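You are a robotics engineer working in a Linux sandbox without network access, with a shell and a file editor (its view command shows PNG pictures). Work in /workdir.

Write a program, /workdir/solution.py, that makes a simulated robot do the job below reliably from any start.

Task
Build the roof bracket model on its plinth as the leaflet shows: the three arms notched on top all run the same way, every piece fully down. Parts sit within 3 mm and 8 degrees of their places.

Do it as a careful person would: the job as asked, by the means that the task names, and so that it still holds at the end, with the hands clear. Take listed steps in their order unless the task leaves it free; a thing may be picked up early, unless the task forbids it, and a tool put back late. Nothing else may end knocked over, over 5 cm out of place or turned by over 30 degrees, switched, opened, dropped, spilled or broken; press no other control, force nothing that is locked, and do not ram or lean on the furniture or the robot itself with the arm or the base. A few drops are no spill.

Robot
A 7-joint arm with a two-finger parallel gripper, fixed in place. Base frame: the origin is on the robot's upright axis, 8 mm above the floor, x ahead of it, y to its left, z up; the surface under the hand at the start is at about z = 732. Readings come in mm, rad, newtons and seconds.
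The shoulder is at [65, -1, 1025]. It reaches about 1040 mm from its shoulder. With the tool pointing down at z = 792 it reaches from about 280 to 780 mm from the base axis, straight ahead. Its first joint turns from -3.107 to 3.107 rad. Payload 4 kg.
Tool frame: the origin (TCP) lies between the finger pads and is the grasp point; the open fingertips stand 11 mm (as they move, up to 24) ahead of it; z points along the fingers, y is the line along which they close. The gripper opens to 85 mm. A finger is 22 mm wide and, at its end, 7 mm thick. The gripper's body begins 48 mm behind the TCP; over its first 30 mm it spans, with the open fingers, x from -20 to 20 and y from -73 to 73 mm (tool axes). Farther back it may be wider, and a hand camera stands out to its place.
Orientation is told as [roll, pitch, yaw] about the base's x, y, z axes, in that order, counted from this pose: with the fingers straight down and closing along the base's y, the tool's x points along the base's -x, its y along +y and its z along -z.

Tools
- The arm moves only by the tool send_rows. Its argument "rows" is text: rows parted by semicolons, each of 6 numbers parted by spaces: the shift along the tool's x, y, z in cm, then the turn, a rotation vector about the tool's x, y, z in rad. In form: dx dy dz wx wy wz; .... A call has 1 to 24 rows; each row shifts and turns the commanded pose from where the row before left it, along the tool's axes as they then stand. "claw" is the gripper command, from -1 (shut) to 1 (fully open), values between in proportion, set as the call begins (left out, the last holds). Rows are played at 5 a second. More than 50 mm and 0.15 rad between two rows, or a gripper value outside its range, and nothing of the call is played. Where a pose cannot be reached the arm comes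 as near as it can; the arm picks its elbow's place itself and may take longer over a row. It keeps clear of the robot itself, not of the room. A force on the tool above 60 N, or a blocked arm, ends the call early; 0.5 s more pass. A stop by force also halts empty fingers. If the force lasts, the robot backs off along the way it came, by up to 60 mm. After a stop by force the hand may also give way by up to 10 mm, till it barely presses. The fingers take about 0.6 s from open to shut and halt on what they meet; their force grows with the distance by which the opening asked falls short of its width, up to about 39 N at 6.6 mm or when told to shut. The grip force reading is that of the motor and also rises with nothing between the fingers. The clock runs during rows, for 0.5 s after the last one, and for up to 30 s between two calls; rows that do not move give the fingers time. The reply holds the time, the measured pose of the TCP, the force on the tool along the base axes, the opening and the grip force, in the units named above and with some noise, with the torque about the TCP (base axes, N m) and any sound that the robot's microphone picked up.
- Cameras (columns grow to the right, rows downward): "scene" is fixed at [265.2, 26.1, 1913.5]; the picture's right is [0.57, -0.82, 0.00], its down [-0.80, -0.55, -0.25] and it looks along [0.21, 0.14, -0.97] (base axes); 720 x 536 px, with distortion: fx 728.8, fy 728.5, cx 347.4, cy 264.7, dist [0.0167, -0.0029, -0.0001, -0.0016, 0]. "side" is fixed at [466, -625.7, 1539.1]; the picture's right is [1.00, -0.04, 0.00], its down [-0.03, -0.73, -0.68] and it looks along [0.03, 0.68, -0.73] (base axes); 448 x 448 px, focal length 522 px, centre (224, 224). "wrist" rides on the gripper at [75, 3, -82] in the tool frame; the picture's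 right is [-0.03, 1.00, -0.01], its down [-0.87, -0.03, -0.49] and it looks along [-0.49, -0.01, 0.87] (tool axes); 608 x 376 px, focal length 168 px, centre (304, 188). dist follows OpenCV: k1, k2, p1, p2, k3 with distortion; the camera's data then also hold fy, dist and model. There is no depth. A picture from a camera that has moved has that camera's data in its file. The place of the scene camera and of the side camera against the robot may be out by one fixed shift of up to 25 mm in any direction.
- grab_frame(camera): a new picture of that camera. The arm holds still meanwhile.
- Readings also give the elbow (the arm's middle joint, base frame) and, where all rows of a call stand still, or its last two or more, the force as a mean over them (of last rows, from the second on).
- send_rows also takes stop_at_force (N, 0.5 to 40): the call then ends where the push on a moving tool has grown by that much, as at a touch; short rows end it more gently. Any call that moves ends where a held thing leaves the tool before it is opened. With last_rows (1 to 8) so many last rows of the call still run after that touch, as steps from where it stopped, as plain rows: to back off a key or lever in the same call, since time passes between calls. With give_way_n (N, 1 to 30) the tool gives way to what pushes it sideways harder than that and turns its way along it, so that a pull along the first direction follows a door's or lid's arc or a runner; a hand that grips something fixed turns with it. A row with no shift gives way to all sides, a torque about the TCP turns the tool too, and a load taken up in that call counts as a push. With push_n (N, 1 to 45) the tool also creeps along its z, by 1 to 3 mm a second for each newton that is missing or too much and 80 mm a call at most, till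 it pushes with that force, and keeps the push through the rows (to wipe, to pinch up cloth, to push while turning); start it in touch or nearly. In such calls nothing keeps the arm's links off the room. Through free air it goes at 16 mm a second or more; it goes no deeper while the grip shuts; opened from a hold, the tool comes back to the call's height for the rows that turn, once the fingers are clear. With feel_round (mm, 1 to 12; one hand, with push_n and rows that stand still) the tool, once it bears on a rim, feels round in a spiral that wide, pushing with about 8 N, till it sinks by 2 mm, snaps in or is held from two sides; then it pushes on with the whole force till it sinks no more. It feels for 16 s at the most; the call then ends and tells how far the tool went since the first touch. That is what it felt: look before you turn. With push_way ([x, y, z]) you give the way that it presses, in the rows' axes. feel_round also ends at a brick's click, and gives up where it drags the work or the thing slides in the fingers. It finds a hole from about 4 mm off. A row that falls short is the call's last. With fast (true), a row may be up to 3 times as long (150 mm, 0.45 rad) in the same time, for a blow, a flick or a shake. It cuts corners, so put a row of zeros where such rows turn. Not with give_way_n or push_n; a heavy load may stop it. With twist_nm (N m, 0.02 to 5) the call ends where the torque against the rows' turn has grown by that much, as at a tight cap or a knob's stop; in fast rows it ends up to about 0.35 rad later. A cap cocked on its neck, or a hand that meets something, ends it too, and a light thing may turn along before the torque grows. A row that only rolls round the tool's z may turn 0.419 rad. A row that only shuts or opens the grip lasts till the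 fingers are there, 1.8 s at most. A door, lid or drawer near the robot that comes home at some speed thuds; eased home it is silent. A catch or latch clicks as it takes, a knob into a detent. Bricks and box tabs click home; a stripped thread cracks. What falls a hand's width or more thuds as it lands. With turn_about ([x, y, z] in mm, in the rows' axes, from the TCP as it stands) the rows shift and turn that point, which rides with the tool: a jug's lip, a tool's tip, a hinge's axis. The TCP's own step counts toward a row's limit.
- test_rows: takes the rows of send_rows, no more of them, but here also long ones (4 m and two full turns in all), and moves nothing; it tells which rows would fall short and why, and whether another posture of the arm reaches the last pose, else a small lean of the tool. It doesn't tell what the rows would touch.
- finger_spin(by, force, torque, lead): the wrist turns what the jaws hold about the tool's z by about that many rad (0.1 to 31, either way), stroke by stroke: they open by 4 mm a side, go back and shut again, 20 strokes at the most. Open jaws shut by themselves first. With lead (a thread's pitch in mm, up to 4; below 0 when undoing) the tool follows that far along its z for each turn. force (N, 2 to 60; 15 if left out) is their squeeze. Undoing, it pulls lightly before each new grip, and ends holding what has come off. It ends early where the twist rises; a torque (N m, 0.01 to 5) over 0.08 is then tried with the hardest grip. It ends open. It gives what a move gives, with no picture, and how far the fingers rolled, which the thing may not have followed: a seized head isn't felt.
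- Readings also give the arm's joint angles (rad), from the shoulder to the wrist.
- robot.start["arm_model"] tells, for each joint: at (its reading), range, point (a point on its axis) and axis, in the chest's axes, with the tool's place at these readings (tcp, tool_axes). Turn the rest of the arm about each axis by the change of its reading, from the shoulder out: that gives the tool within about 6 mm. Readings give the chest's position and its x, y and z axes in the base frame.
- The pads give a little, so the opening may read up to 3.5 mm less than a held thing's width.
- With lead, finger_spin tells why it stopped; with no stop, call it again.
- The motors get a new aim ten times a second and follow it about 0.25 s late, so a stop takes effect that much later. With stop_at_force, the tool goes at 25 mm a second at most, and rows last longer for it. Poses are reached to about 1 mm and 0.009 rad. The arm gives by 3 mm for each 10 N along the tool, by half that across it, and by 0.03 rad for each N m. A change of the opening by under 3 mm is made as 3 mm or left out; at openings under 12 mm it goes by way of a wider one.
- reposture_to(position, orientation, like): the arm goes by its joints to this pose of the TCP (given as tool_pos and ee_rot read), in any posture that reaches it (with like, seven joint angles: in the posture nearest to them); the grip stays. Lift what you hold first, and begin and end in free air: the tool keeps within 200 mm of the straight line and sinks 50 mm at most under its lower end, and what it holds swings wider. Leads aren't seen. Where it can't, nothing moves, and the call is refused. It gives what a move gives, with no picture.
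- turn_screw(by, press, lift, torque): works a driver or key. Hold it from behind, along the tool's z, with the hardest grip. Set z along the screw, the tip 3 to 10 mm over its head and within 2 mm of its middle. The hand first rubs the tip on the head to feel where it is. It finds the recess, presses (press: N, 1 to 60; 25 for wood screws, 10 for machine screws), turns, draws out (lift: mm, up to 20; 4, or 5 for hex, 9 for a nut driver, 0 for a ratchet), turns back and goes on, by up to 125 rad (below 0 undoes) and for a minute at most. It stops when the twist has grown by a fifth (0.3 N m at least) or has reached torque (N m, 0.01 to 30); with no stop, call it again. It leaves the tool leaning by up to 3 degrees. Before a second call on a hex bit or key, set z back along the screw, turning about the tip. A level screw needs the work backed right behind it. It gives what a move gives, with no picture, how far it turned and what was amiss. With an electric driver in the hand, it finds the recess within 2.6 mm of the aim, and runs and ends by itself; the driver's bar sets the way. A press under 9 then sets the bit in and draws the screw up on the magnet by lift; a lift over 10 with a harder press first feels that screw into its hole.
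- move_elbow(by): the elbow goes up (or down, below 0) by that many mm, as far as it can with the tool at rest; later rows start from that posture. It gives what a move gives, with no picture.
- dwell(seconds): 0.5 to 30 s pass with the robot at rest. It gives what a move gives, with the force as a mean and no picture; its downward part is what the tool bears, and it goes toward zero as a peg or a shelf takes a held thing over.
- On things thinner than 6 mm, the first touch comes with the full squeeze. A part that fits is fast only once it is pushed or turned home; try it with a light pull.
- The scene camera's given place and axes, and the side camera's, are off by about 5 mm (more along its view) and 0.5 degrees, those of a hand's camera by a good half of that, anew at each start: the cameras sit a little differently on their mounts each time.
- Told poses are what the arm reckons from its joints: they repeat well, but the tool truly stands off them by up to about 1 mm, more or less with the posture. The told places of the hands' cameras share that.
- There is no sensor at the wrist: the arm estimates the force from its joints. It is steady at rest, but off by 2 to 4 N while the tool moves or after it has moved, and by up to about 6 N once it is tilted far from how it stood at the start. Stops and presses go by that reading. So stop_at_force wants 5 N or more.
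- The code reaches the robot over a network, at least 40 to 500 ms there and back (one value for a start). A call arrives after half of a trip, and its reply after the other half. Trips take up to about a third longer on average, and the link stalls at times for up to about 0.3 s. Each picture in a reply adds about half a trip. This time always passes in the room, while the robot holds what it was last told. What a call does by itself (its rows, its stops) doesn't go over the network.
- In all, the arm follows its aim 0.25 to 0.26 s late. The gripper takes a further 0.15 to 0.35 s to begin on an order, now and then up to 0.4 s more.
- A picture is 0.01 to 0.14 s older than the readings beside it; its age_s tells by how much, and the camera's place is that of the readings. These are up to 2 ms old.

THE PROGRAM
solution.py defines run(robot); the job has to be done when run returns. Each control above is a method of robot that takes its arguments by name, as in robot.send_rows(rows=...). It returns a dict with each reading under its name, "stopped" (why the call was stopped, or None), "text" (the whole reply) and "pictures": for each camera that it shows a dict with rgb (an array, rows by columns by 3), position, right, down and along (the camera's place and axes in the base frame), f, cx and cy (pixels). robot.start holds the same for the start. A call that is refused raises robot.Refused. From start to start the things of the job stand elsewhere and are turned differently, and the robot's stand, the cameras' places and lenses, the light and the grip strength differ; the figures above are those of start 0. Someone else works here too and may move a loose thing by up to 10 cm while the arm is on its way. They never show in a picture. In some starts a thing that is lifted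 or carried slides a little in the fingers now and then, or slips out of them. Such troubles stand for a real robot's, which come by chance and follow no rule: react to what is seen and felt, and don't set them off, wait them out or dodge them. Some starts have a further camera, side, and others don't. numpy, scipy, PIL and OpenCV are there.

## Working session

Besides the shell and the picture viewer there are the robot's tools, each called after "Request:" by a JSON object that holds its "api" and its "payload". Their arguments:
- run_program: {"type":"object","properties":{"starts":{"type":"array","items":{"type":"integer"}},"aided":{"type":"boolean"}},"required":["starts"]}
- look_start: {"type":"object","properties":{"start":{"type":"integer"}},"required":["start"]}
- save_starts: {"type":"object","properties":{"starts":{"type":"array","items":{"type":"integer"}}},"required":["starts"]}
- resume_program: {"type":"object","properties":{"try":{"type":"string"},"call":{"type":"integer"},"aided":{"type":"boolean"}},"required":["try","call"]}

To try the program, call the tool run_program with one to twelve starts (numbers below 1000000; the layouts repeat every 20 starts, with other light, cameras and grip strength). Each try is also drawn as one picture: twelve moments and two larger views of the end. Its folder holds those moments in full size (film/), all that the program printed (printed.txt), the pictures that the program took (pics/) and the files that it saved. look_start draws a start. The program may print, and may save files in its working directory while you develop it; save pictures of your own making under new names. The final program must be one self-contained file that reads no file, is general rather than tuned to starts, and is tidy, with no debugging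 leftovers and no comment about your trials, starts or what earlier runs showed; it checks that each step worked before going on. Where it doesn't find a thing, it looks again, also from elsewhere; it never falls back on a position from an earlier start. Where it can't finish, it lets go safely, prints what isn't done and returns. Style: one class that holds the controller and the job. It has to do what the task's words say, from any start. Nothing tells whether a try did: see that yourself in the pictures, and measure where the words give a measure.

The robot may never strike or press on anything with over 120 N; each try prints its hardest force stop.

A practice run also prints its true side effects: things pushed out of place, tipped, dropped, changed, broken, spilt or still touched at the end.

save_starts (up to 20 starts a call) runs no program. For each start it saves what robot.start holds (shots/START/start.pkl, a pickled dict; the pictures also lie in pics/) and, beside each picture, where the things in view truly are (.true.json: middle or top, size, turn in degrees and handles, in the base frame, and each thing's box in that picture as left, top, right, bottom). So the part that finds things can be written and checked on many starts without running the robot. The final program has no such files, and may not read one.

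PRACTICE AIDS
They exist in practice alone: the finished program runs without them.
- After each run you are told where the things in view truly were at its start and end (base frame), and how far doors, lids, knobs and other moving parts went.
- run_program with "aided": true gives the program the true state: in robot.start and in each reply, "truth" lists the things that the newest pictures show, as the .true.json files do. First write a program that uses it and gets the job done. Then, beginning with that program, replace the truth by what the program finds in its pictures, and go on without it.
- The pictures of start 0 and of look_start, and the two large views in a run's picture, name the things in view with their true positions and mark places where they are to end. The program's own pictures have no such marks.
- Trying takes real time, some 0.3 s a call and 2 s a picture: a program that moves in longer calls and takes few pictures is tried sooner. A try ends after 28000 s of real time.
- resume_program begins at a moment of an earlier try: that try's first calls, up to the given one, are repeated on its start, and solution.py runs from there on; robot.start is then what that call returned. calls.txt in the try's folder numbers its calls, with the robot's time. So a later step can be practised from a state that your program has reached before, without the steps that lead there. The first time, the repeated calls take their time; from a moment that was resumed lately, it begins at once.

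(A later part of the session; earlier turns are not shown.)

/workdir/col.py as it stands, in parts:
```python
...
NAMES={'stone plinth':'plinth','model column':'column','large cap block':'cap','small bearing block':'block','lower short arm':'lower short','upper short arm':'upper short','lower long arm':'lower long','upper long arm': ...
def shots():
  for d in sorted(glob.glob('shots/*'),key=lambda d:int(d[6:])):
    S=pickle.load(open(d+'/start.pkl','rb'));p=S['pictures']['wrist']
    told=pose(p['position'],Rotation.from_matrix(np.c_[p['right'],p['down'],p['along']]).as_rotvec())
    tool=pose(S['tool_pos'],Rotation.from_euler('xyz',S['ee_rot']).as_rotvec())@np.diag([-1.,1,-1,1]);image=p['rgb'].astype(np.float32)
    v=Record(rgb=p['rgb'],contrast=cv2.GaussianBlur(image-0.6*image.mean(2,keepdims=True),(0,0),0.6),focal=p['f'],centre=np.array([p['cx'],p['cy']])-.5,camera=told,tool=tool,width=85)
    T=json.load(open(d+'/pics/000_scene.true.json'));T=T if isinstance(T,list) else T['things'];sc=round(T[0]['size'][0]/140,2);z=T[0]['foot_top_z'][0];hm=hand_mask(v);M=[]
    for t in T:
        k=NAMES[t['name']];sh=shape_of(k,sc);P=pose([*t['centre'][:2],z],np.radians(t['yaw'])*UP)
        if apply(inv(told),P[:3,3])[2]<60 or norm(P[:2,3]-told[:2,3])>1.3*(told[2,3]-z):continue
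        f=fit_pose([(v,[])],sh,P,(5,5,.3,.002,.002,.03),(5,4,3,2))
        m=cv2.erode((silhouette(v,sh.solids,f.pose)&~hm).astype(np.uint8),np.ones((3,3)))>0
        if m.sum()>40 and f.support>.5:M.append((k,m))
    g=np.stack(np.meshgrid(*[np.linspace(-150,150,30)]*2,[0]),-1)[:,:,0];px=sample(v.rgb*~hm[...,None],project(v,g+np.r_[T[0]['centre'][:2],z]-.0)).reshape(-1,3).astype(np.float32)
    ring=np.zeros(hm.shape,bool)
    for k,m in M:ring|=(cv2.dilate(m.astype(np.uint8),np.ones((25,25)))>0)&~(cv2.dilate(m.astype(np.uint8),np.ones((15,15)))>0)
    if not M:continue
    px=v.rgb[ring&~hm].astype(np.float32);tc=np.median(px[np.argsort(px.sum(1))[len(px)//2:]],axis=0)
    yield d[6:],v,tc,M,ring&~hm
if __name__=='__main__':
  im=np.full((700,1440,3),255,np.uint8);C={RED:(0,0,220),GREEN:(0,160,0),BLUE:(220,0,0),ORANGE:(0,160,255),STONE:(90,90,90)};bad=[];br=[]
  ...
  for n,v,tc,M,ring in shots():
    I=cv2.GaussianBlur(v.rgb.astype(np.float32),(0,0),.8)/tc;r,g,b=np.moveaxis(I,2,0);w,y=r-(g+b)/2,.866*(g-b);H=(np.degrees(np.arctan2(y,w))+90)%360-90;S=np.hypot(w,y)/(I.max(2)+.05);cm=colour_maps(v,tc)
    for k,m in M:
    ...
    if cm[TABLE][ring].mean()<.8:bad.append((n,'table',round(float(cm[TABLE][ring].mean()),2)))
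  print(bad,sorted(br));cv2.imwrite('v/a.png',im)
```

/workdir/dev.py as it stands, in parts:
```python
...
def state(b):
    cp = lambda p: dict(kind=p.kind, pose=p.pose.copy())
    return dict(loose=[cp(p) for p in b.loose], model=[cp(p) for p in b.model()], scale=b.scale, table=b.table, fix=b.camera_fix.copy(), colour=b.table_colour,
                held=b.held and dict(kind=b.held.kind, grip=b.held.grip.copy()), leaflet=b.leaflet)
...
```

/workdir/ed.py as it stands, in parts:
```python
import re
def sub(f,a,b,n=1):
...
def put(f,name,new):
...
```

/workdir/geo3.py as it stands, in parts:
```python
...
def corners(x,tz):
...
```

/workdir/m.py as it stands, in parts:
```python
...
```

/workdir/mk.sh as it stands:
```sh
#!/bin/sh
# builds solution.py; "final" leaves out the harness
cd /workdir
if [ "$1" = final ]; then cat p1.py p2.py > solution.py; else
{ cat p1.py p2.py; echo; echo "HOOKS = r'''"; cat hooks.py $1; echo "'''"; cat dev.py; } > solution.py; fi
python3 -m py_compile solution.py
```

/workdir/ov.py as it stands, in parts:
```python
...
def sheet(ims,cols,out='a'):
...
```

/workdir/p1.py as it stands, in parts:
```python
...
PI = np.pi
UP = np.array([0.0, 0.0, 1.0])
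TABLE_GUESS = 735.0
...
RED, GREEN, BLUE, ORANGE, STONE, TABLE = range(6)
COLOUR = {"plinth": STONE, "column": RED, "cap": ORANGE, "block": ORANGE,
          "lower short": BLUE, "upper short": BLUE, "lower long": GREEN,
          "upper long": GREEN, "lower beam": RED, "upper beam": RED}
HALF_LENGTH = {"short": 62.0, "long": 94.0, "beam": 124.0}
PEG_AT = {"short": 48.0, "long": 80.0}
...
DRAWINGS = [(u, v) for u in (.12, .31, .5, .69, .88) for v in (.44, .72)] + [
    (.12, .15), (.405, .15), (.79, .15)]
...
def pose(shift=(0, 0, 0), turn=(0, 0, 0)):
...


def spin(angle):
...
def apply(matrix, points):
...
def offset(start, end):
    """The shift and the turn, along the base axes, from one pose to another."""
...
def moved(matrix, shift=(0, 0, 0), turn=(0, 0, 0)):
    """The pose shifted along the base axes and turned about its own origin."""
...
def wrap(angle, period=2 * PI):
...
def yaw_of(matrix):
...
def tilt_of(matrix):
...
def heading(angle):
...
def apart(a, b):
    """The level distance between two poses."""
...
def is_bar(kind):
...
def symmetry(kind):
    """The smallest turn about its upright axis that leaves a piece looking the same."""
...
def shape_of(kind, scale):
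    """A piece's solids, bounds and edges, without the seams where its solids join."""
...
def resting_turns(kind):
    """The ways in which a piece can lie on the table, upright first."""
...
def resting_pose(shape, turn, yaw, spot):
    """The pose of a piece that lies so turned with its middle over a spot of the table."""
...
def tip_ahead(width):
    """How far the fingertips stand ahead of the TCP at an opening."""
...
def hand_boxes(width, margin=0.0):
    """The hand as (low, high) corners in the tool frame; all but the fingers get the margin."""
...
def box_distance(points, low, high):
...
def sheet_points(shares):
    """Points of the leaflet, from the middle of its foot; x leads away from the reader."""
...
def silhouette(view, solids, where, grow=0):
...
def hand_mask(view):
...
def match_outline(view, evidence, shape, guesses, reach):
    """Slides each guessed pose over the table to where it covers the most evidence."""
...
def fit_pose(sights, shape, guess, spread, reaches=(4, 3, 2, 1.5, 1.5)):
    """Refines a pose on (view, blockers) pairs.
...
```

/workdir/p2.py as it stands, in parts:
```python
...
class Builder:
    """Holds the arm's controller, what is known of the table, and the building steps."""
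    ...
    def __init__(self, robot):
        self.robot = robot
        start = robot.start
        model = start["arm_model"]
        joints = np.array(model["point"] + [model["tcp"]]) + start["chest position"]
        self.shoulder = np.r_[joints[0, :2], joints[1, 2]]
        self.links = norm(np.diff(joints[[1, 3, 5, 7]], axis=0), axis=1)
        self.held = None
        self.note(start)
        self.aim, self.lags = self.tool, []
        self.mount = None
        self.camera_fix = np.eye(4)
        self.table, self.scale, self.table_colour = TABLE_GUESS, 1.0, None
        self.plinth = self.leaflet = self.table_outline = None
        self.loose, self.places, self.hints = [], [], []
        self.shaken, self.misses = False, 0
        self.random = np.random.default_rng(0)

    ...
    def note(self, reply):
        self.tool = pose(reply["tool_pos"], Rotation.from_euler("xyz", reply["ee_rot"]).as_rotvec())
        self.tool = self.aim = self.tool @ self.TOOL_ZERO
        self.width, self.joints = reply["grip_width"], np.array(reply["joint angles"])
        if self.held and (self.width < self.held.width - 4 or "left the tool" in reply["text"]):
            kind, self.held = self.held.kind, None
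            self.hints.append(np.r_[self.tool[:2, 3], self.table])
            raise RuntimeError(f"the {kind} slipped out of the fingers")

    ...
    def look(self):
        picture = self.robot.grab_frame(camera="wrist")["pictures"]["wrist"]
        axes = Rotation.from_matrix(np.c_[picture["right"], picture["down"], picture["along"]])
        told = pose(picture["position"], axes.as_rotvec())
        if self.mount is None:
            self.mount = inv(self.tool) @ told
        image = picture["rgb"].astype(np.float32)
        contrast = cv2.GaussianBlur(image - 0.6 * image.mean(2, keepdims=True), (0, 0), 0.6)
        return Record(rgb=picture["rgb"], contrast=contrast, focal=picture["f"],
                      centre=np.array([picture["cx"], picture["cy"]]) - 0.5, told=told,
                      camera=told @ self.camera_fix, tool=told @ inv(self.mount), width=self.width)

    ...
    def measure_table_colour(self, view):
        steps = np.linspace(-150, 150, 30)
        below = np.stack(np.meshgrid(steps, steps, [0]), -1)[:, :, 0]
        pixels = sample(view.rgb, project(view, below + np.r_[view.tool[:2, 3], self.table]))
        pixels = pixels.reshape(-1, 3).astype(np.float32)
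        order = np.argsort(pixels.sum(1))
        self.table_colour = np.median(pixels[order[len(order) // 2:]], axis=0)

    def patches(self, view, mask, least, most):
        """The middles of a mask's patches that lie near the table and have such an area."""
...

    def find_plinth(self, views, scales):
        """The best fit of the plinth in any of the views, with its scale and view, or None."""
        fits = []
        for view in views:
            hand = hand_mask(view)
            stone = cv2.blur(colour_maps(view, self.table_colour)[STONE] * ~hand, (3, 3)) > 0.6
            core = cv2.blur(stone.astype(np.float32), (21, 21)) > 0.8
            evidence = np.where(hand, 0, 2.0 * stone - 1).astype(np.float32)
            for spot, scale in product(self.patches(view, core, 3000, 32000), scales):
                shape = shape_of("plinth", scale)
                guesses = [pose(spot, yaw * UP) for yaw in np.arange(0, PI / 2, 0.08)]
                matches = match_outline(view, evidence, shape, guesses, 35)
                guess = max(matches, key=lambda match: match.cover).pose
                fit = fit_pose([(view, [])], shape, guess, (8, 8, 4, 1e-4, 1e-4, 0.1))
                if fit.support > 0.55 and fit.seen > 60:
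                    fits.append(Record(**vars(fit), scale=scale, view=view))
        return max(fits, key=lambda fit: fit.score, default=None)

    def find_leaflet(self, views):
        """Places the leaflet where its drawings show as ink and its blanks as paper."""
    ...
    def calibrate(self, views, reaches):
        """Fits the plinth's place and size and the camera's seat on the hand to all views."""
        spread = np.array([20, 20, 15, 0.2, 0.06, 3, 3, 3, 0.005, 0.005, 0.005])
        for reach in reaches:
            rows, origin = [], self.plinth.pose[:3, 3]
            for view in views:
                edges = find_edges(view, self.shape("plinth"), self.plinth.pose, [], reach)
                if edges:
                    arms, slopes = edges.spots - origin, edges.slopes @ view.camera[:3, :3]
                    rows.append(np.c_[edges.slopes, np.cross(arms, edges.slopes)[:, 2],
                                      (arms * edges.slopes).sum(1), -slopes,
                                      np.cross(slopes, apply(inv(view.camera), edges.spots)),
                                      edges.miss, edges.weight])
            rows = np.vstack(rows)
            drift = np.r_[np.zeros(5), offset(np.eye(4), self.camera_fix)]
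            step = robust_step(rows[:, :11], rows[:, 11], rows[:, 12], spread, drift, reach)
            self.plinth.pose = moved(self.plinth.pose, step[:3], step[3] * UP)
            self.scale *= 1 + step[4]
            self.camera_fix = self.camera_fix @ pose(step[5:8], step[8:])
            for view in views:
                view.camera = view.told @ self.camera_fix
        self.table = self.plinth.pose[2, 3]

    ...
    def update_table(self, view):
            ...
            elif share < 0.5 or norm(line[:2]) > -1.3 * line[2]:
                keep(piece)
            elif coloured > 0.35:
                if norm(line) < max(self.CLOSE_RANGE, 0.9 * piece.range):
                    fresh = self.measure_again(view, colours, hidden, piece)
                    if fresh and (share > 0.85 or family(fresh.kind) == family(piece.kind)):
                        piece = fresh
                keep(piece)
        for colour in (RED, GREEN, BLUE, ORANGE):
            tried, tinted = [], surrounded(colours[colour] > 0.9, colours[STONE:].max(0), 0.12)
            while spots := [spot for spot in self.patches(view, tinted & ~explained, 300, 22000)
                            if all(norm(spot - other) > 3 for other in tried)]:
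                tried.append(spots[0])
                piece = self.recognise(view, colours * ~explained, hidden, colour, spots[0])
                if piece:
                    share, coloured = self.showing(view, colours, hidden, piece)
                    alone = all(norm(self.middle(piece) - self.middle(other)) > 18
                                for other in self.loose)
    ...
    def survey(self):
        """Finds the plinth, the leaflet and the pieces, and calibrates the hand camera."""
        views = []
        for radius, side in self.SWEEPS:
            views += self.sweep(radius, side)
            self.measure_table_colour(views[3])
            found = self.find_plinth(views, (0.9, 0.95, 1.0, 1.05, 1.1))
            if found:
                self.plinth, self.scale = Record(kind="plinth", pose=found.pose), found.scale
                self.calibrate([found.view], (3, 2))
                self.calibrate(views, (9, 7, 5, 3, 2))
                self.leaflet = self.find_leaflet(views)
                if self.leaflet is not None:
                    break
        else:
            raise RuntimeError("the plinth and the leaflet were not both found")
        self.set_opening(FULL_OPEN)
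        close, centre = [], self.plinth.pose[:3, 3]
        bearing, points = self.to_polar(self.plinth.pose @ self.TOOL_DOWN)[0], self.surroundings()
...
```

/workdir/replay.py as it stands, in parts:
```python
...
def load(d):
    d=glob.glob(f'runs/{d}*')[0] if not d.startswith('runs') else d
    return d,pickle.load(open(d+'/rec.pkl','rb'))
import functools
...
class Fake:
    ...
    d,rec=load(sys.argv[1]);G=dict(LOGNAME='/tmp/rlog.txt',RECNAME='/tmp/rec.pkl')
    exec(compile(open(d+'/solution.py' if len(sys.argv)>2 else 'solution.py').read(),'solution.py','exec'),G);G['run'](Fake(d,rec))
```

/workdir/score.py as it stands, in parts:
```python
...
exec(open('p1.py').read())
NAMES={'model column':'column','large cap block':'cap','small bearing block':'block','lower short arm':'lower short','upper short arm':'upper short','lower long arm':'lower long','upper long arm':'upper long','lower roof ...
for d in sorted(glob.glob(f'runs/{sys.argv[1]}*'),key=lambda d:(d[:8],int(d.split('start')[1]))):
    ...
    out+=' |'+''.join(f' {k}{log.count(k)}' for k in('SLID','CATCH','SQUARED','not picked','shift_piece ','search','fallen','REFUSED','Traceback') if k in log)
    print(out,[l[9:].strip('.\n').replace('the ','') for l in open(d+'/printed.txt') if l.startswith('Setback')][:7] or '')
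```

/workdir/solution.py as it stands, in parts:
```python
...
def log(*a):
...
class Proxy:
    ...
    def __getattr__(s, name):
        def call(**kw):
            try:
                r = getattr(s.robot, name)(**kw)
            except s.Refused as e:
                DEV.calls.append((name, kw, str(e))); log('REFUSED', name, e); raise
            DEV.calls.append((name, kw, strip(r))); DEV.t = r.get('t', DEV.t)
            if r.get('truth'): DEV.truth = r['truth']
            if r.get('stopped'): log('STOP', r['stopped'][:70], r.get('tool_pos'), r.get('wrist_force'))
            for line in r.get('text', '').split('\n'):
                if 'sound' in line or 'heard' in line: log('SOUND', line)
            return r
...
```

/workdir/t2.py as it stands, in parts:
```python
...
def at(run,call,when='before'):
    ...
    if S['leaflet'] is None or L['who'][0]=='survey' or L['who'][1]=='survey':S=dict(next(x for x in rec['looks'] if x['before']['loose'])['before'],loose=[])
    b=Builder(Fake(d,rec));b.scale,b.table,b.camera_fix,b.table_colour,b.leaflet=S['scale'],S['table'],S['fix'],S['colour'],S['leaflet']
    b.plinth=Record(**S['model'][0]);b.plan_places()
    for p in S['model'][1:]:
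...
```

View /workdir/v/a.png

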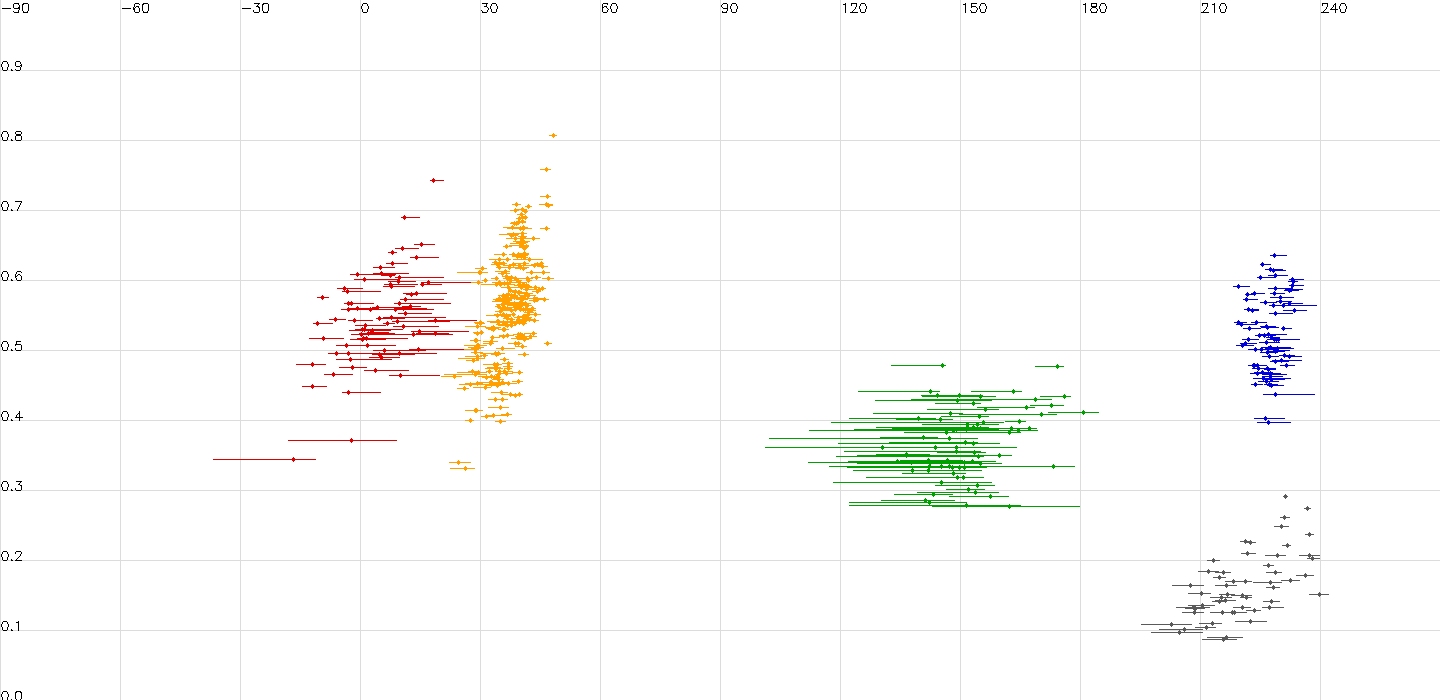

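```bash
cd /workdir && sed -e "s/^    I=cv2.Gauss/    pm=[m for k,m in M if k=='plinth']\n    if not pm:continue\n    M.append(('table',ring));COLOUR['table']=TABLE;C[TABLE]=(200,0,200);st=np.median(v.rgb[pm[0]],axis=0);tc=(st*tc.mean()\/st.mean()).astype(np.float32)\n    I=cv2.Gauss/" -e "s/print(bad,sorted(br));//" col.py > /tmp/col2.py && python3 /tmp/col2.py && python3 m.py a 1 0.75 v/a.png
```

```text
(no output)
```

View /workdir/v/a.png

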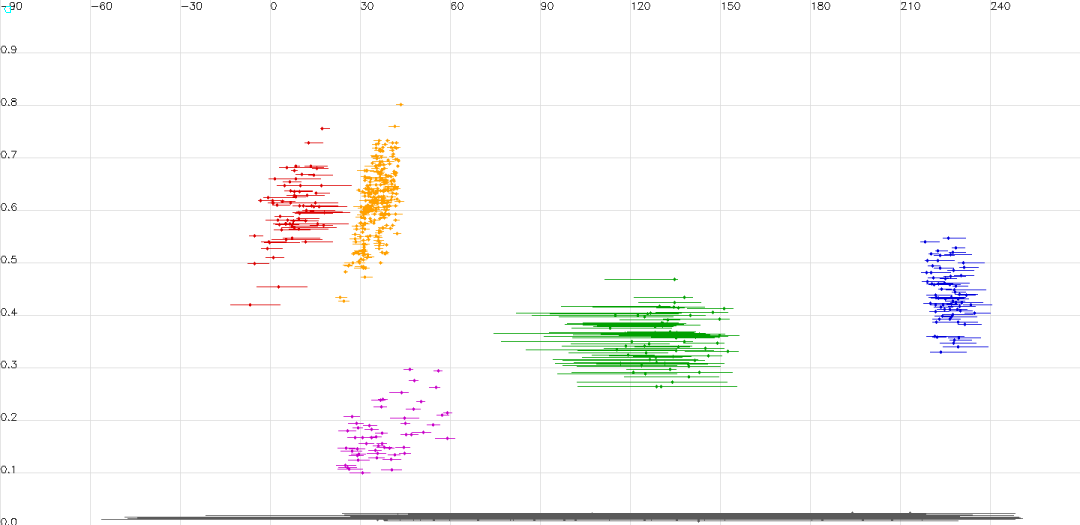

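```bash
cd /workdir && python3 - <<'E'
from ed import *
put('p1.py','colour_maps','''
def hue_and_strength(image):
    red, green, blue = np.moveaxis(image, 2, 0)
    warm, yellow = red - (green + blue) / 2, 0.866 * (green - blue)
    hue = (np.degrees(np.arctan2(yellow, warm)) + 70) % 360 - 70
    return hue, np.hypot(warm, yellow) / (image.max(2) + 0.05)


def ramp(values, none, full):
    return np.clip((values - none) / (full - none), 0, 1)


def colour_maps(view, tones):
    """How much each pixel has of each colour.

    Colours are judged against the tones of the table and the stone, so that a cast drops out.
    """
    image = cv2.GaussianBlur(view.rgb.astype(np.float32), (0, 0), 0.8) / tones.table
    hue, strength = hue_and_strength(image)
    cool_hue, cool_strength = hue_and_strength(image / tones.stone)
    border = np.clip(42 * strength, 17, 28)
    return np.array([(hue < border + 2) * ramp(strength, 0.06, 0.24),
                     (abs(hue - 147) < 52) * ramp(strength, 0.06, 0.2),
                     (abs(cool_hue - 235) < 40) * ramp(cool_strength, 0.08, 0.24),
                     (abs(hue - border - 23) < 25) * ramp(strength, 0.14, 0.26),
                     (abs(hue - 225) < 55) * (strength > 0.045) * ramp(image[..., 0], 1.1, 0.6),
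                     (strength < 0.13) & (image.max(2) > 0.35)], np.float32)
''')
f='p2.py'
sub(f,"self.table, self.scale, self.table_colour = TABLE_GUESS, 1.0, None","self.table, self.scale, self.tones = TABLE_GUESS, 1.0, Record(table=1.0, stone=1.0)")
sub(f,"        self.table_colour = np.median(pixels[order[len(order) // 2:]], axis=0)\n",'''        self.tones.table = np.median(pixels[order[len(order) // 2:]], axis=0)

    def measure_stone_colour(self, view):
        region = silhouette(view, self.shape("plinth").solids, self.plinth.pose) & ~hand_mask(view)
        tone = np.median(view.rgb[region] / self.tones.table, axis=0)
        self.tones.stone = tone / tone.mean()
''')
sub(f,"self.table_colour","self.tones",0)
put(f,'find_plinth','''
    def find_plinth(self, views, scales):
        """The best fit of the plinth in any of the views, with its scale and view, or None."""
        fits = []
        for view, level in product(views, (0.2, 0.55)):
            hand = hand_mask(view)
            stone = cv2.blur(colour_maps(view, self.tones)[STONE] * ~hand, (3, 3)) > level
            core = cv2.blur(stone.astype(np.float32), (21, 21)) > 0.8
            evidence = np.where(hand, 0, 2.0 * stone - 1).astype(np.float32)
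            for spot, scale in product(self.patches(view, core, 3000, 32000), scales):
                shape = shape_of("plinth", scale)
                guesses = [pose(spot, yaw * UP) for yaw in np.arange(0, PI / 2, 0.08)]
                matches = match_outline(view, evidence, shape, guesses, 35)
                guess = max(matches, key=lambda match: match.cover).pose
                fit = fit_pose([(view, [])], shape, guess, (8, 8, 4, 1e-4, 1e-4, 0.1))
                if fit.support > 0.55 and fit.seen > 60:
                    fits.append(Record(**vars(fit), scale=scale, view=view))
        return max(fits, key=lambda fit: fit.score, default=None)
''')
sub(f,'''                self.calibrate([found.view], (3, 2))
''','''                self.measure_stone_colour(found.view)
                self.calibrate([found.view], (3, 2))
''')
sub(f,"0.06, 3, 3, 3, 0.005","0.06, 3, 3, 5, 0.005")
sub('dev.py',"colour=b.table_colour","colour=copy.copy(b.tones)")
sub('t2.py',"b.table_colour","b.tones")
sub('t2.py',"    b.plinth=Record","    if isinstance(b.tones,np.ndarray):b.tones=Record(table=b.tones,stone=np.float32([.9,1,1.1]))\n    b.plinth=Record")
sub('col.py',"cm=colour_maps(v,tc)","cm=colour_maps(v,Record(table=tc,stone=np.float32([.9,1,1.1])))")
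E
grep -n "STONE" p2.py
cat > /tmp/a.py <<'E'
import sys;sys.path.insert(0,'.')
from t2 import *
import col,time
d,rec=load('017_start6');o=[]
for n,v,tc,M,ring in col.shots():
    pm=[m for k,m in M if k=='plinth']
    if not pm:continue
    T=col.json.load(open(f'shots/{n}/pics/000_scene.true.json'));T=(T if isinstance(T,list) else T['things'])[0]
    b=Builder(Fake(d,rec));b.tones.table=tc;f=b.find_plinth([v],(.9,.95,1,1.05,1.1))
    vis=pm[0].sum()/silhouette(v,shape_of('plinth',1).solids,pose([*T['centre'][:2],T['foot_top_z'][0]])).sum()
    o.append(f"{n}:{f.support:.2f}/{norm(f.pose[:2,3]-T['centre'][:2]):.0f}" if f else f"{n}:NONE(vis{vis:.1f})")
print(*o)
E
time python3 /tmp/a.py
```

```text
305:            stone = cv2.blur(colour_maps(view, self.tones)[STONE] * ~hand, (3, 3)) > level
389:        evidence = (np.maximum(2 * colours[colour], 0.7 * colours[:STONE].max(0)) - 1) * ~hidden
457:            tried, tinted = [], surrounded(colours[colour] > 0.9, colours[STONE:].max(0), 0.12)
468:            clear = surrounded(tinted & ~explained, colours[STONE:].max(0) * ~hidden, 0.5)
1:0.83/4 2:0.62/2 3:0.74/6 4:NONE(vis0.2) 5:0.75/10 6:0.85/6 7:NONE(vis0.2) 8:0.89/2 10:0.77/7 11:0.87/4 12:0.77/8 13:0.87/13 14:0.70/3 16:0.63/8 18:NONE(vis0.1) 19:0.77/3 100:0.85/1 101:NONE(vis0.3) 102:0.85/6 103:0.78/7 104:0.84/3 105:0.77/3 106:NONE(vis1.1) 107:0.74/2 108:0.56/24 110:NONE(vis1.0) 111:0.71/2 112:0.74/9 113:0.82/19 114:0.77/4 115:0.69/10 116:0.70/0 117:NONE(vis0.1) 118:0.77/21 120:0.75/3 121:0.78/10 122:0.85/4 123:0.66/23 124:0.79/2 125:0.90/2 126:0.66/6 127:0.71/1 128:0.87/6 129:0.77/5 130:0.81/4 132:0.75/10 133:0.77/11 134:0.79/6 135:NONE(vis0.1) 136:0.62/6 137:0.81/7 138:0.81/7 139:NONE(vis0.1)
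real	0m43.145s
user	0m43.019s
sys	0m0.372s
```

```bash
cd /workdir && sed -i 's/colours\[STONE:\].max(0)/plain/' p2.py && python3 - <<'E'
from ed import *
sub('p2.py',"        for colour in (RED, GREEN, BLUE, ORANGE):\n","        plain = colours[STONE:].max(0) > 0\n        for colour in (RED, GREEN, BLUE, ORANGE):\n")
E
cat > /tmp/b.py <<'E'
import sys;sys.path.insert(0,'.')
from t2 import *
import col
ims=[]
for n,v,tc,M,ring in col.shots():
    if n in('110','108'):
        c=colour_maps(v,Record(table=tc,stone=1.));ims+=[v.rgb[...,::-1],(np.dstack([c[STONE],c[STONE],c[TABLE]*.4])*255).astype(np.uint8)]
sheet(ims,2)
E
python3 /tmp/b.py; python3 m.py a 1 0.8 v/a.png
```

```text
(no output)
```

View /workdir/v/a.png

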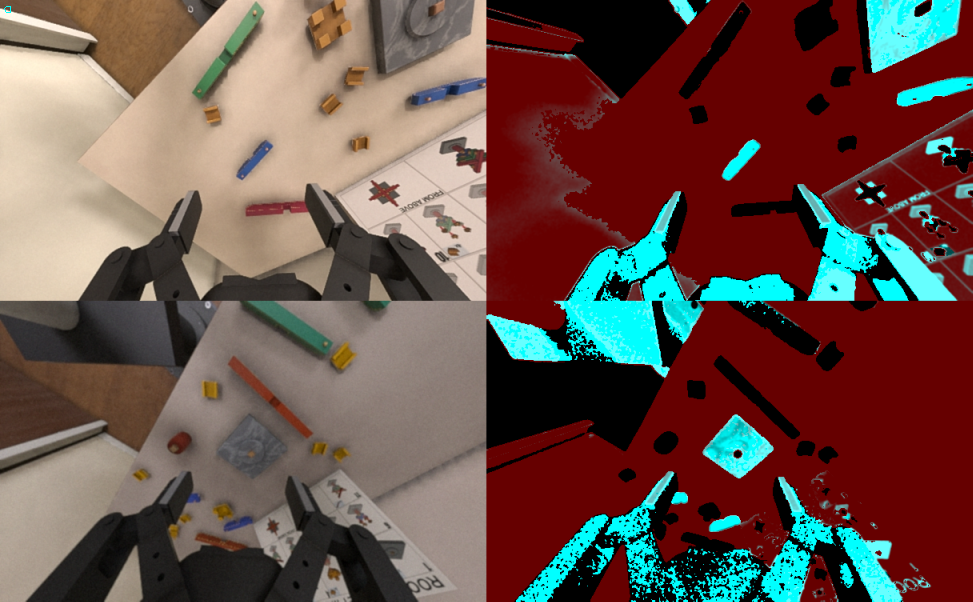

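```bash
cd /workdir && sed -i "s/if m.sum()>40 and f.support>.5:M.append((k,m))/if m.sum()>40 and f.support>.3:M.append((k,m));v.P=getattr(v,'P',[])+[(k,sh,f.pose)]/" col.py && cat > /tmp/b.py <<'E'
import sys;sys.path.insert(0,'.')
from t2 import *
import col
R=[]
for n,v,tc,M,ring in col.shots():
    im=v.rgb.astype(np.float32);lev=np.percentile(im.mean(2),70);c0=v.contrast
    noise=np.median(norm(c0[:,1:]-c0[:,:-1],axis=2)[ring[:,1:]])
    row=[int(n),lev,noise]
    for g in (1,170/lev,220/lev):
        v.contrast=c0*np.float32(g)
        F=lambda sh,P:fit_pose([(v,[])],sh,P,(5,5,.3,.002,.002,.3),(3,2,1.5,1.5)).support
        row+=[np.median([F(sh,P) for k,sh,P in v.P if k=='plinth'] or [np.nan]),np.median([F(sh,P) for k,sh,P in v.P if k!='plinth']),np.median([F(sh,P@pose((0,25,0),(0,0,.6))) for k,sh,P in v.P])]
    R.append(row)
R=np.array(R);np.set_printoptions(precision=2,suppress=True,linewidth=150)
print(R[np.argsort(R[:,3])[:6]]);print(R[np.argsort(R[:,4])[:4]]);print(R[np.argsort(-R[:,2])[:3]]);print(np.nanpercentile(R,(5,50,95),axis=0))
E
python3 /tmp/b.py
```

```text
[[  9.   178.     0.78   0.42   0.56   0.15   0.41   0.56   0.15   0.45   0.57   0.17]
 [109.   133.33   0.71   0.46   0.66   0.13   0.51   0.67   0.13   0.56   0.67   0.17]
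 [131.   123.67   0.72   0.46   0.71   0.14   0.49   0.72   0.16   0.5    0.72   0.19]
 [110.   129.67   1.17   0.54   0.61   0.15   0.68   0.62   0.19   0.76   0.61   0.23]
 [ 16.   125.33   0.64   0.54   0.66   0.12   0.6    0.66   0.16   0.63   0.66   0.19]
 [123.   146.     0.75   0.54   0.58   0.15   0.56   0.59   0.18   0.59   0.6    0.22]]
[[  9.   178.     0.78   0.42   0.56   0.15   0.41   0.56   0.15   0.45   0.57   0.17]
 [123.   146.     0.75   0.54   0.58   0.15   0.56   0.59   0.18   0.59   0.6    0.22]
 [110.   129.67   1.17   0.54   0.61   0.15   0.68   0.62   0.19   0.76   0.61   0.23]
 [103.   146.33   0.65   0.7    0.62   0.21   0.71   0.62   0.22   0.73   0.62   0.24]]
[[122.   185.67   1.51   0.8    0.87   0.25   0.8    0.87   0.23   0.81   0.87   0.28]
 [112.   158.67   1.47   0.7    0.82   0.26   0.7    0.82   0.28   0.71   0.82   0.33]
 [ 11.   182.33   1.46   0.87   0.85   0.21   0.87   0.85   0.2    0.87   0.86   0.23]]
[[  2.95 120.92   0.7    0.52   0.62   0.13   0.55   0.62   0.14   0.57   0.62   0.17]
 [109.5  153.67   0.93   0.74   0.79   0.17   0.75   0.8    0.19   0.77   0.8    0.22]
 [136.05 187.07   1.43   0.87   0.87   0.24   0.87   0.87   0.25   0.87   0.87   0.3 ]]
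```

```bash
cd /workdir && for d in runs/017* runs/016*; do echo -n "$d "; grep " sup " $d/log.txt | sed 's/.*sup \([0-9.]*\).*/\1/' | sort -n | tr '\n' ' '; echo; done; python3 m.py a 4 2.4 crop=230,40,390,170 shots/9/pics/000_wrist.png shots/123/pics/000_wrist.png shots/109/pics/000_wrist.png shots/122/pics/000_wrist.png
```

```text
runs/017_start10 0.62 0.62 0.71 0.71 0.73 0.75 0.77 0.79 0.79 0.8 0.84 0.84 0.87 0.88 0.93 0.97 
runs/017_start11 0.77 0.83 0.84 0.85 0.85 0.86 0.86 0.87 0.88 0.89 0.89 0.89 0.91 0.92 0.94 0.95 
runs/017_start3 0.56 0.61 0.66 0.68 0.69 0.71 0.72 0.73 0.74 0.78 0.78 0.78 0.82 0.86 0.87 0.87 
runs/017_start5 0.73 0.76 0.78 0.79 0.79 0.82 0.82 0.84 0.84 0.85 0.87 0.89 0.89 0.91 0.91 0.91 
runs/017_start6 
runs/017_start7 0.72 0.76 0.77 0.8 0.82 0.84 0.84 0.85 0.85 0.86 0.87 0.87 0.88 0.9 0.92 0.94 
runs/017_start8 0.68 0.72 0.75 0.76 0.8 0.82 0.83 0.84 0.85 0.86 0.87 0.87 0.88 0.89 0.91 0.96 
runs/017_start9 0.65 0.65 0.69 0.71 0.73 0.74 0.76 0.77 0.77 0.78 0.79 0.82 0.83 0.85 0.86 0.87 0.9 
runs/016_start1 0.74 0.76 0.76 0.76 0.81 0.81 0.82 0.83 0.86 0.88 0.89 0.91 0.92 0.92 0.93 0.96 
runs/016_start2 0.63 0.65 0.66 0.69 0.72 0.72 0.73 0.77 0.78 0.78 0.79 0.79 0.82 0.84 0.84 0.94 
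runs/016_start4 0.56 0.63 0.67 0.71 0.73 0.73 0.74 0.75 0.76 0.79 0.8 0.81 0.81 0.83 0.86 0.88 
```

View /workdir/v/a.png

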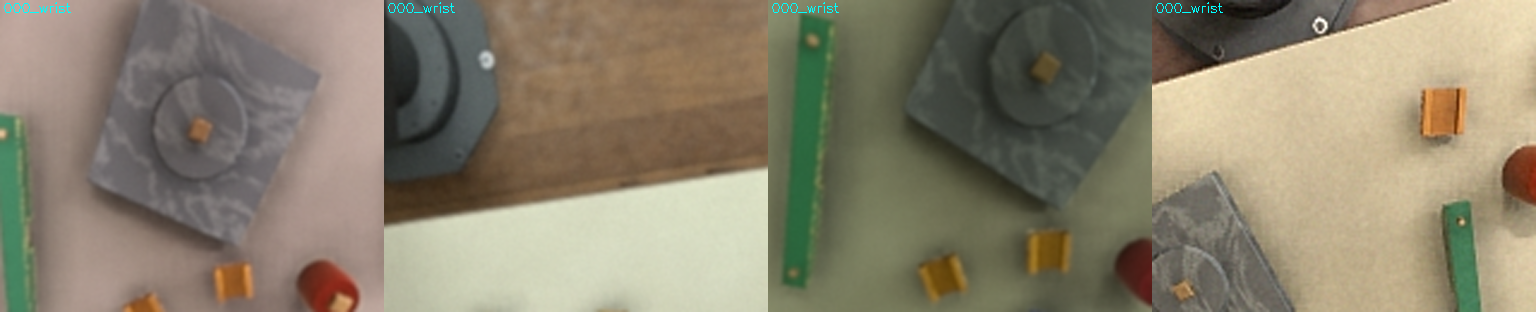

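```bash
cd /workdir && nproc && free -g | head -2 && python3 - <<'E'
from ed import *
sub('p2.py','''        image = picture["rgb"].astype(np.float32)
        contrast = cv2.GaussianBlur(image - 0.6 * image.mean(2, keepdims=True), (0, 0), 0.6)
        return Record(rgb=picture["rgb"], contrast=contrast, focal''','''        return Record(rgb=picture["rgb"], contrast=contrast_of(picture["rgb"]), focal''')
sub('p1.py','def hue_and_strength(','''def contrast_of(rgb):
    """The picture at a standard exposure, with colour counting for more than shade."""
    grey = rgb.mean(2, keepdims=True)
    image = (rgb - 0.6 * grey) * 190 / max(np.percentile(grey, 75), 90)
    return cv2.GaussianBlur(image.astype(np.float32), (0, 0), 0.6)


def hue_and_strength(''')
sub('p2.py',"if fit.support > 0.55 and fit.seen > 60:","if fit.support > 0.48 and fit.seen > 60:")
sub('ov.py',"cv2.GaussianBlur(image-0.6*image.mean(2,keepdims=True),(0,0),0.6)","contrast_of(rgb)")
E
cat > sim.py <<'E'
# python3 sim.py LAYOUT SEED [slip prob]: kinematic stand-in for logic tests -> runs/sim_L_S/
import sys,os,json,pickle,shutil
os.environ['OMP_NUM_THREADS']=os.environ['OPENBLAS_NUM_THREADS']='1'
exec(open('p1.py').read());cv2.setNumThreads(1)
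from col import NAMES
RGB={RED:(190,60,50),GREEN:(60,135,80),BLUE:(70,85,160),ORANGE:(205,135,45),STONE:(115,115,118)}
class Sim:
    class Refused(Exception):pass
    def __init__(s,lay,seed,slip,out):
        s.rng=r=np.random.default_rng(seed*20+lay);s.slip=slip;s.out=out;s.n=0;s.t=0
        s.start=S=pickle.load(open(f'shots/{lay}/start.pkl','rb'));p=s.pic=S['pictures']['wrist']
        s.tool=pose(S['tool_pos'],Rotation.from_euler('xyz',S['ee_rot']).as_rotvec())@np.diag([-1.,1,-1,1]);s.w=85;s.held=None
        s.mount=inv(s.tool)@pose(p['position'],Rotation.from_matrix(np.c_[p['right'],p['down'],p['along']]).as_rotvec());s.fix=pose(r.normal(0,2,3),r.normal(0,.003,3))
        T=json.load(open(f'shots/{lay}/pics/000_scene.true.json'));T=T if isinstance(T,list) else T['things'];s.sc=round(T[0]['size'][0]/140,3);s.z=T[0]['foot_top_z'][0]
        s.P=[Record(kind=NAMES[t['name']],name=t['name'],pose=pose([*t['centre'][:2],s.z],np.radians(t['yaw'])*UP),at=None) for t in T];s.pl=s.P[0].pose
        (c,wh,a)=cv2.minAreaRect(np.vstack([s.pts(p)[:,:2] for p in s.P]).astype(np.float32));a=np.radians(a)+(PI/2 if wh[0]>wh[1] else 0)
        if heading(a)[:2]@c<0:a+=PI
        s.TB=pose([*c,s.z],a*UP);s.half=np.array([min(wh)/2+70,max(max(wh)/2+60,600)])
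        s.leaf=pose(s.pl[:3,3]+(200+0*r.random())*heading(a),a*UP)
        while min(norm(s.pts(p)[:,None,:2]-s.lp()[None,:,:2],axis=2).min() for p in s.P)<25:s.leaf=s.leaf@pose((10,0,0))
        ub=Record(kind='upper beam',name='upper roof beam',at=None,pose=pose())
        while True:
            ub.pose=s.TB@pose(np.r_[r.uniform(-1,1,2)*(s.half-90),0],r.uniform(0,7)*UP)
            if s.free(ub,25) and 300<norm(ub.pose[:2,3]-(60,0))<790:break
        s.P.append(ub);s.places=[('column',0,0,32),('cap',0,0,87)];z=107
        for tier in HALF_LENGTH:
            s.places+=[('lower '+tier,0,0,z),('upper '+tier,PI/2,0,z)]
            if tier in PEG_AT:z+=28;s.places+=[('block',i*PI/2,PEG_AT[tier],z) for i in range(4)];z+=13
        s.places=[(k,s.pl@spin(y)@pose(s.sc*np.array([o,0,z]))) for k,y,o,z in s.places];s.events=[]
    def lp(s):return apply(s.leaf,sheet_points(list(product(np.linspace(0,1,40),np.linspace(0,1,20)))))
    def sh(s,p):return shape_of(p.kind,s.sc)
    def pts(s,p):return apply(p.pose,s.sh(p).edges[::2,0])
    def free(s,p,gap,skip=None):
        o=np.vstack([apply(q.pose,s.sh(q).skin) for q in s.P if q is not p and q is not skip]+[s.lp(),s.lp()*(1,1,0)+s.z*UP])
        return box_distance(apply(inv(p.pose),o),s.sh(p).low,s.sh(p).high)>gap and (abs(apply(inv(s.TB),s.pts(p))[:,:2])<s.half).all()
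    def scatter(s,p,turn,rad):
        c=apply(p.pose,s.sh(p).middle)
        for i in range(9999):
            spot=np.r_[c[:2]+s.rng.normal(0,rad+i/5,2),s.z];on=abs(apply(inv(s.pl),spot)[:2]).max()<62*s.sc
            p.pose=resting_pose(s.sh(p),turn,s.rng.uniform(0,7),spot+on*23.3*s.sc*UP)
            if s.free(p,.3):return
    def seat(s,p):
        return min(((apart(Q,p.pose)+.01*abs(Q[2,3]-p.pose[2,3]),i,Q) for i,(k,Q) in enumerate(s.places) if k==p.kind),key=lambda x:x[0])
    def release(s):
        p=s.held;s.held=None;d,i,Q=s.seat(p)
        if d<3:
            y=wrap(yaw_of(p.pose)-yaw_of(Q),PI/2);p.pose=pose(Q[:3,3]+np.clip((p.pose-Q)[:3,3],-.6,.6)*(1,1,0),(yaw_of(p.pose)-y+np.clip(y,-.005,.005)+(p.kind=='block')*s.rng.normal(0,.015))*UP);p.at=i;return
        up=p.pose[2,:3];C=[(pose(turn=t)@spin(a))[2,:3] for t in resting_turns(p.kind) for a in np.arange(0,6.2,.05 if p.kind=='column' else symmetry(p.kind))]
        b=max(C,key=lambda c:c@up+(.2*c[2] if is_bar(p.kind) else 0));R=Rotation.align_vectors([UP],[p.pose[:3,:3]@b])[0].as_rotvec()
        m=pose(s.sh(p).middle);p.pose=moved(p.pose@m,turn=R)@inv(m);h=s.pts(p)[:,2].min()-s.z;p.pose=moved(p.pose,-h*UP)
        if h>12:s.events.append(f'DROP{h:.0f}@{s.n}')
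    def reply(s,stop=None):
        e=Rotation.from_matrix((s.tool@np.diag([-1.,1,-1,1]))[:3,:3]).as_euler('xyz')
        return {'t':s.t,'tool_pos':s.tool[:3,3].round(1).tolist(),'ee_rot':e,'grip_width':s.w,'joint angles':[0]*7,'wrist_force':[0]*3,'stopped':stop,'text':stop or '','pictures':{},'truth':s.truth()}
    def truth(s):return [dict(name=p.name,centre=apply(p.pose,s.sh(p).middle).round(1).tolist(),yaw=np.degrees(yaw_of(p.pose)),tilt=round(np.degrees(tilt_of(p.pose)))) for p in s.P]
    def send_rows(s,rows,claw=None,stop_at_force=None,**kw):
        s.n+=1;rows=np.array([r.split() for r in rows.split(';')],float);s.t+=.8
        if len(rows)>24 or norm(rows[:,:3],axis=1).max()>5 or norm(rows[:,3:],axis=1).max()>.15:raise s.Refused('row too long')
        if claw is not None:
            w=(claw+1)*42.5
            if s.held and w>s.w:s.release()
            if not s.held:
                for p in s.P[1:]:
                    L=apply(inv(s.tool),s.pts(p));K=apply(inv(s.tool)@p.pose,s.sh(p).skin);wd=np.ptp(L[:,1])
                    if w<s.w and ((abs(K[:,0])<11)&(K[:,2]<tip_ahead(w)+1)&(abs(K[:,1])<s.w/2)).any() and w<wd<s.w+15:
                        g=inv(s.tool)@p.pose;j=abs(g[1,:3]).argmax();ax=g[:3,j]
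                        if p.kind!='column':g=moved(g,turn=np.cross(ax*np.sign(ax[1]),(0,1,0)))
                        wd=s.sc*(44 if p.kind=='column' else (0,20,28)[j] if is_bar(p.kind) else np.ptp(shape_of(p.kind,1).corners[:,j]));c=(0,0,14*s.sc) if is_bar(p.kind) else s.sh(p).middle
                        s.g=moved(g,(0,-apply(g,c)[1],0));s.held=p;p.pose=s.tool@s.g;w=wd;s.fuse=s.rng.integers(6,25) if s.rng.random()<s.slip and p.at is None else 1e9;p.at=None;break
                s.w=w
        for r in rows:
            n=int(norm(r[:3])*10/(.5 if stop_at_force else 15))+1;goal=s.tool@pose(r[:3]*10,r[3:]);ch=offset(s.tool,goal)/n;s.t+=.2
            for _ in range(n):
                new=moved(s.tool,ch[:3],ch[3:]);B=hand_boxes(s.w)
                for name,X,p in [(p.kind,s.pts(p),p) for p in s.P if p is not s.held and apart(p.pose,new)<330]+[('leaf',s.lp(),None)]:
                    L=apply(inv(new),X)[:,None];hit=((L>B[:,0]+.7)&(L<B[:,1]-.7)).all(2).any()
                    if s.held and not(p and s.seat(s.held)[0]<4):L=apply(inv(new@s.g),X);hit|=any((L@f[:,:3].T+f[:,3]).max(1).min()<-.7 for f in s.sh(s.held).faces)
                    if p and s.w<13 and box_distance(apply(inv(p.pose)@new,[(0,0,24.7)]),s.sh(p).low,s.sh(p).high)<.5 and abs(ch[2])<.3*norm(ch[:2]):p.pose=moved(p.pose,ch[:3]*(1,1,0));continue
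                    if hit and ch[2]<.5*norm(ch[:3]):
                        if s.w>13:s.events.append(f'HIT {name}@{s.n}')
                        return s.reply('force')
                if s.held:
                    p=s.held;p.pose=new@s.g;d,i,Q=s.seat(p)
                    if ch[2]<0 and (s.pts(p)[:,2].min()<s.z-.2 or d<4 and p.pose[2,3]<Q[2,3]-.2):p.pose=s.tool@s.g;return s.reply('force')
                s.tool=new
            if s.held:
                s.fuse-=1
                if s.fuse<0:
                    p=s.held;s.held=None;U=resting_turns(p.kind);t=U[s.rng.integers(len(U))];s.scatter(p,t,35);s.w=max(s.w-8,0);s.events.append(f'slip {p.kind[-5:]} {norm(t):.1f}{"P"*int(s.pts(p)[:,2].min()>s.z+9)}@{s.n}');return s.reply('the held thing left the tool')
        return s.reply()
    def grab_frame(s,camera):
        s.n+=1;told=s.tool@s.mount;C=told@s.fix;p=s.pic;H,W=p['rgb'].shape[:2];K=3;im=np.zeros((H*K,W*K,3),np.uint8);im[:]=(110,75,45);Z=np.zeros((H*K,W*K),np.float32);Ci=inv(C);f=p['f']*K;c=np.array([p['cx'],p['cy']])*K-.5
        def poly(X,col,bias=1):
            L=apply(Ci,X);n=np.cross(L[1]-L[0],L[2]-L[0]);d=n@L[0];O=[]
            for a,b in zip(L,np.roll(L,-1,0)):
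                if a[2]>8:O.append(a)
                if (a[2]>8)!=(b[2]>8):O.append(a+(b-a)*(8-a[2])/(b[2]-a[2]))
            if len(O)<3 or abs(d)<1e-9:return
            O=np.array(O);u=f*O[:,:2]/O[:,2:]+c;lo=np.maximum(np.ceil(u.min(0)),0).astype(int);hi=np.minimum(u.max(0)+1,(W*K,H*K)).astype(int)
            if (hi<=lo).any():return
            x=np.arange(lo[0],hi[0],dtype=np.float32)[None];y=np.arange(lo[1],hi[1],dtype=np.float32)[:,None];z=np.float32(n[0]/d/f*bias)*(x-np.float32(c[0]))+(n[1]/d/f*bias*(y-c[1])+n[2]/d*bias).astype(np.float32);sl=np.s_[lo[1]:hi[1],lo[0]:hi[0]];m=z>Z[sl]
            for a,b in zip(u,np.roll(u,-1,0)):m&=np.sign(d)*(b[0]-a[0])*(y-a[1])>=np.sign(d)*(b[1]-a[1])*(x-a[0])
            np.copyto(Z[sl],z,where=m);im[sl][m]=col
        quad=np.array([(-1,-1),(1,-1),(1,1),(-1,1)]);poly(apply(s.TB,np.c_[quad*s.half,[0]*4]),(180,165,140));poly(apply(s.leaf,sheet_points(quad/2+.5)),(225,220,210))
        for d in DRAWINGS:poly(apply(s.leaf,sheet_points(d+quad*(.045,.065))),(120,70,70),1.001)
        for q in s.P:
            for X,N in tris(q.kind,s.sc):
                X=apply(q.pose,X);N=q.pose[:3,:3]@N
                if N@(C[:3,3]-X[0])>0:poly(X,np.array(RGB[COLOUR[q.kind]])*(.68+.35*N@(.35,.2,.9))*(.88+.12*np.clip((X[:,2].mean()-q.pose[2,3])/25,-1,1)))
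        v=Record(rgb=p['rgb'],centre=np.array([p['cx'],p['cy']])-.5,focal=p['f'],tool=s.tool,camera=C,width=s.w)
        im=cv2.resize(im,(W,H),interpolation=cv2.INTER_AREA);im[cv2.erode(hand_mask(v).astype(np.uint8),np.ones((7,7)))>0]=35
        im=np.clip(cv2.GaussianBlur(im,(0,0),.6)+s.rng.normal(0,1.5,im.shape),0,255).astype(np.uint8);cv2.imwrite(f'{s.out}/pics/{s.n}_wrist.png',im[...,::-1])
        return {'pictures':{'wrist':dict(p,rgb=im,position=told[:3,3],right=told[:3,0],down=told[:3,1],along=told[:3,2])},'truth':s.truth()}
@lru_cache(99)
def tris(kind,sc):
    out=[]
    for so,F in zip(shape_of(kind,sc).solids,shape_of(kind,sc).faces):
        for e in F:
            X=so[abs(so@e[:3]+e[3])<2e-3];d=X-X.mean(0);out.append((X[np.argsort(np.arctan2(d@np.cross(e[:3],d[0]),d@d[0]))],e[:3]))
    return out
if __name__=='__main__':
    lay,seed=int(sys.argv[1]),int(sys.argv[2]);out=f'runs/s{seed:02d}_start{lay}';shutil.rmtree(out,True);os.makedirs(out+'/pics')
    sim=Sim(lay,seed,float(sys.argv[3]) if len(sys.argv)>3 else 0,out)
    for c,p in sim.start['pictures'].items():cv2.imwrite(f'{out}/pics/000_{c}.png',p['rgb'][...,::-1])
    shutil.copy('solution.py',out);G=dict(LOGNAME=out+'/log.txt',RECNAME=out+'/rec.pkl');so=sys.stdout;sys.stdout=open(out+'/printed.txt','w')
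    exec(compile(open('solution.py').read(),out+'/solution.py','exec'),G);G['run'](sim);sys.stdout.close();sys.stdout=so
    print(lay,seed,'built',sum(p.at is not None for p in sim.P),'calls',sim.n,*sim.events[:9],sep=' ')
E
./mk.sh; time python3 sim.py 6 0; tail -5 runs/s00_start6/log.txt | cut -c1-200; cat runs/s00_start6/printed.txt | head
```

```text
2
               total        used        free      shared  buff/cache   available
Mem:               3           0           3           0           0           3
6 0 built 16 calls 540
[531 719s]   bearers [0.01 0.00 -0.04 | -0.00 -0.00 -0.03] [-0.01 0.01 0.02 | -0.00 -0.00 -0.00] [0.02 -0.00 -0.05 | 0.00 -0.00 0.06] [0.00 -0.00 0.00 | 0.00 -0.00 -0.06] [-0.01 -0.00 0.02 | -0.00 0.0
[535 726s]  STOP force [408.0, 382.6, 981.7] [0, 0, 0]
[535 726s]  at release [0.04 -0.02 192.94 | 0.00 0.00 90.00] T[upper roof  [0.0, -0.0, -0.1] y-0.0 t0]
[539 730s]  inspected [-0.04 0.01 -0.01 | 0.00 0.00 0.01] nominal z 193.09 T[lower roof  [0.0, 0.0, -0.0] y-0.0 t0]
[540 731s] END cpu 65.15 looks 148
Setback: the hand was stopped on its way.
Setback: the hand was stopped on its way.
The model is built.
real	1m5.854s
user	1m5.380s
sys	0m0.464s
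```

```bash
cd /workdir && grep -B7 -m1 "stopped on its way" runs/s00_start6/log.txt | cut -c1-200; python3 score.py s00
```

```text
[221 294s] pick block(341.0,647.0,748.9 y163.0 t0.0) block(341.0,647.0,778.8 y-17.0 t180.0)
[232 310s]  held [-0.12 0.08 0.17 | -0.00 -0.12 -0.00] T[small beari [0.1, -0.1, 0.0] y-0.0 t0]
[232 310s] picked w 32.67 exp 32.69 grip [-0.17 0.08 0.15 | -0.00 -0.12 -0.00] q3 0
[232 310s] put_on list1
[232 310s]  line_up list1
[235 317s]   held [-0.08 0.02 0.11 | -0.00 -0.05 -0.00] T[small beari [0.0, 0.3, 0.1] y-0.0 t0]
[236 318s]   STOP force [464.3, 271.9, 948.7] [0, 0, 0]
[236 318s]   !! line_up the hand was stopped on its way
s00_start6 t731 c540 n16 OK  xy 0.3(block) z 0.1 yaw 1.7(block) tilt 0 top 0.0/-0.0 | shift_piece 1 ['hand was stopped on its way', 'hand was stopped on its way']
```

```bash
cd /workdir && sed -i 's/+.01\*abs(Q\[2,3\]-p.pose\[2,3\]),i,Q)/+.01*abs(Q[2,3]-p.pose[2,3])+99*(Q[2,3]>p.pose[2,3]+3),i,Q)/' sim.py && (seq 0 19 | xargs -P2 -I{} python3 sim.py {} 0 > /tmp/sim0.txt 2>&1; python3 score.py s00 > /tmp/sc0.txt; sort -n /tmp/sim0.txt | tr '\n' ';'; grep -v "OK.*|\( shift_piece [0-9]\)*  *$" /tmp/sc0.txt | cut -c1-330)
```

```text
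Still running in the background as job /tmp/bash_jobs.1000/808ee0cac69b (pid 4443).
```

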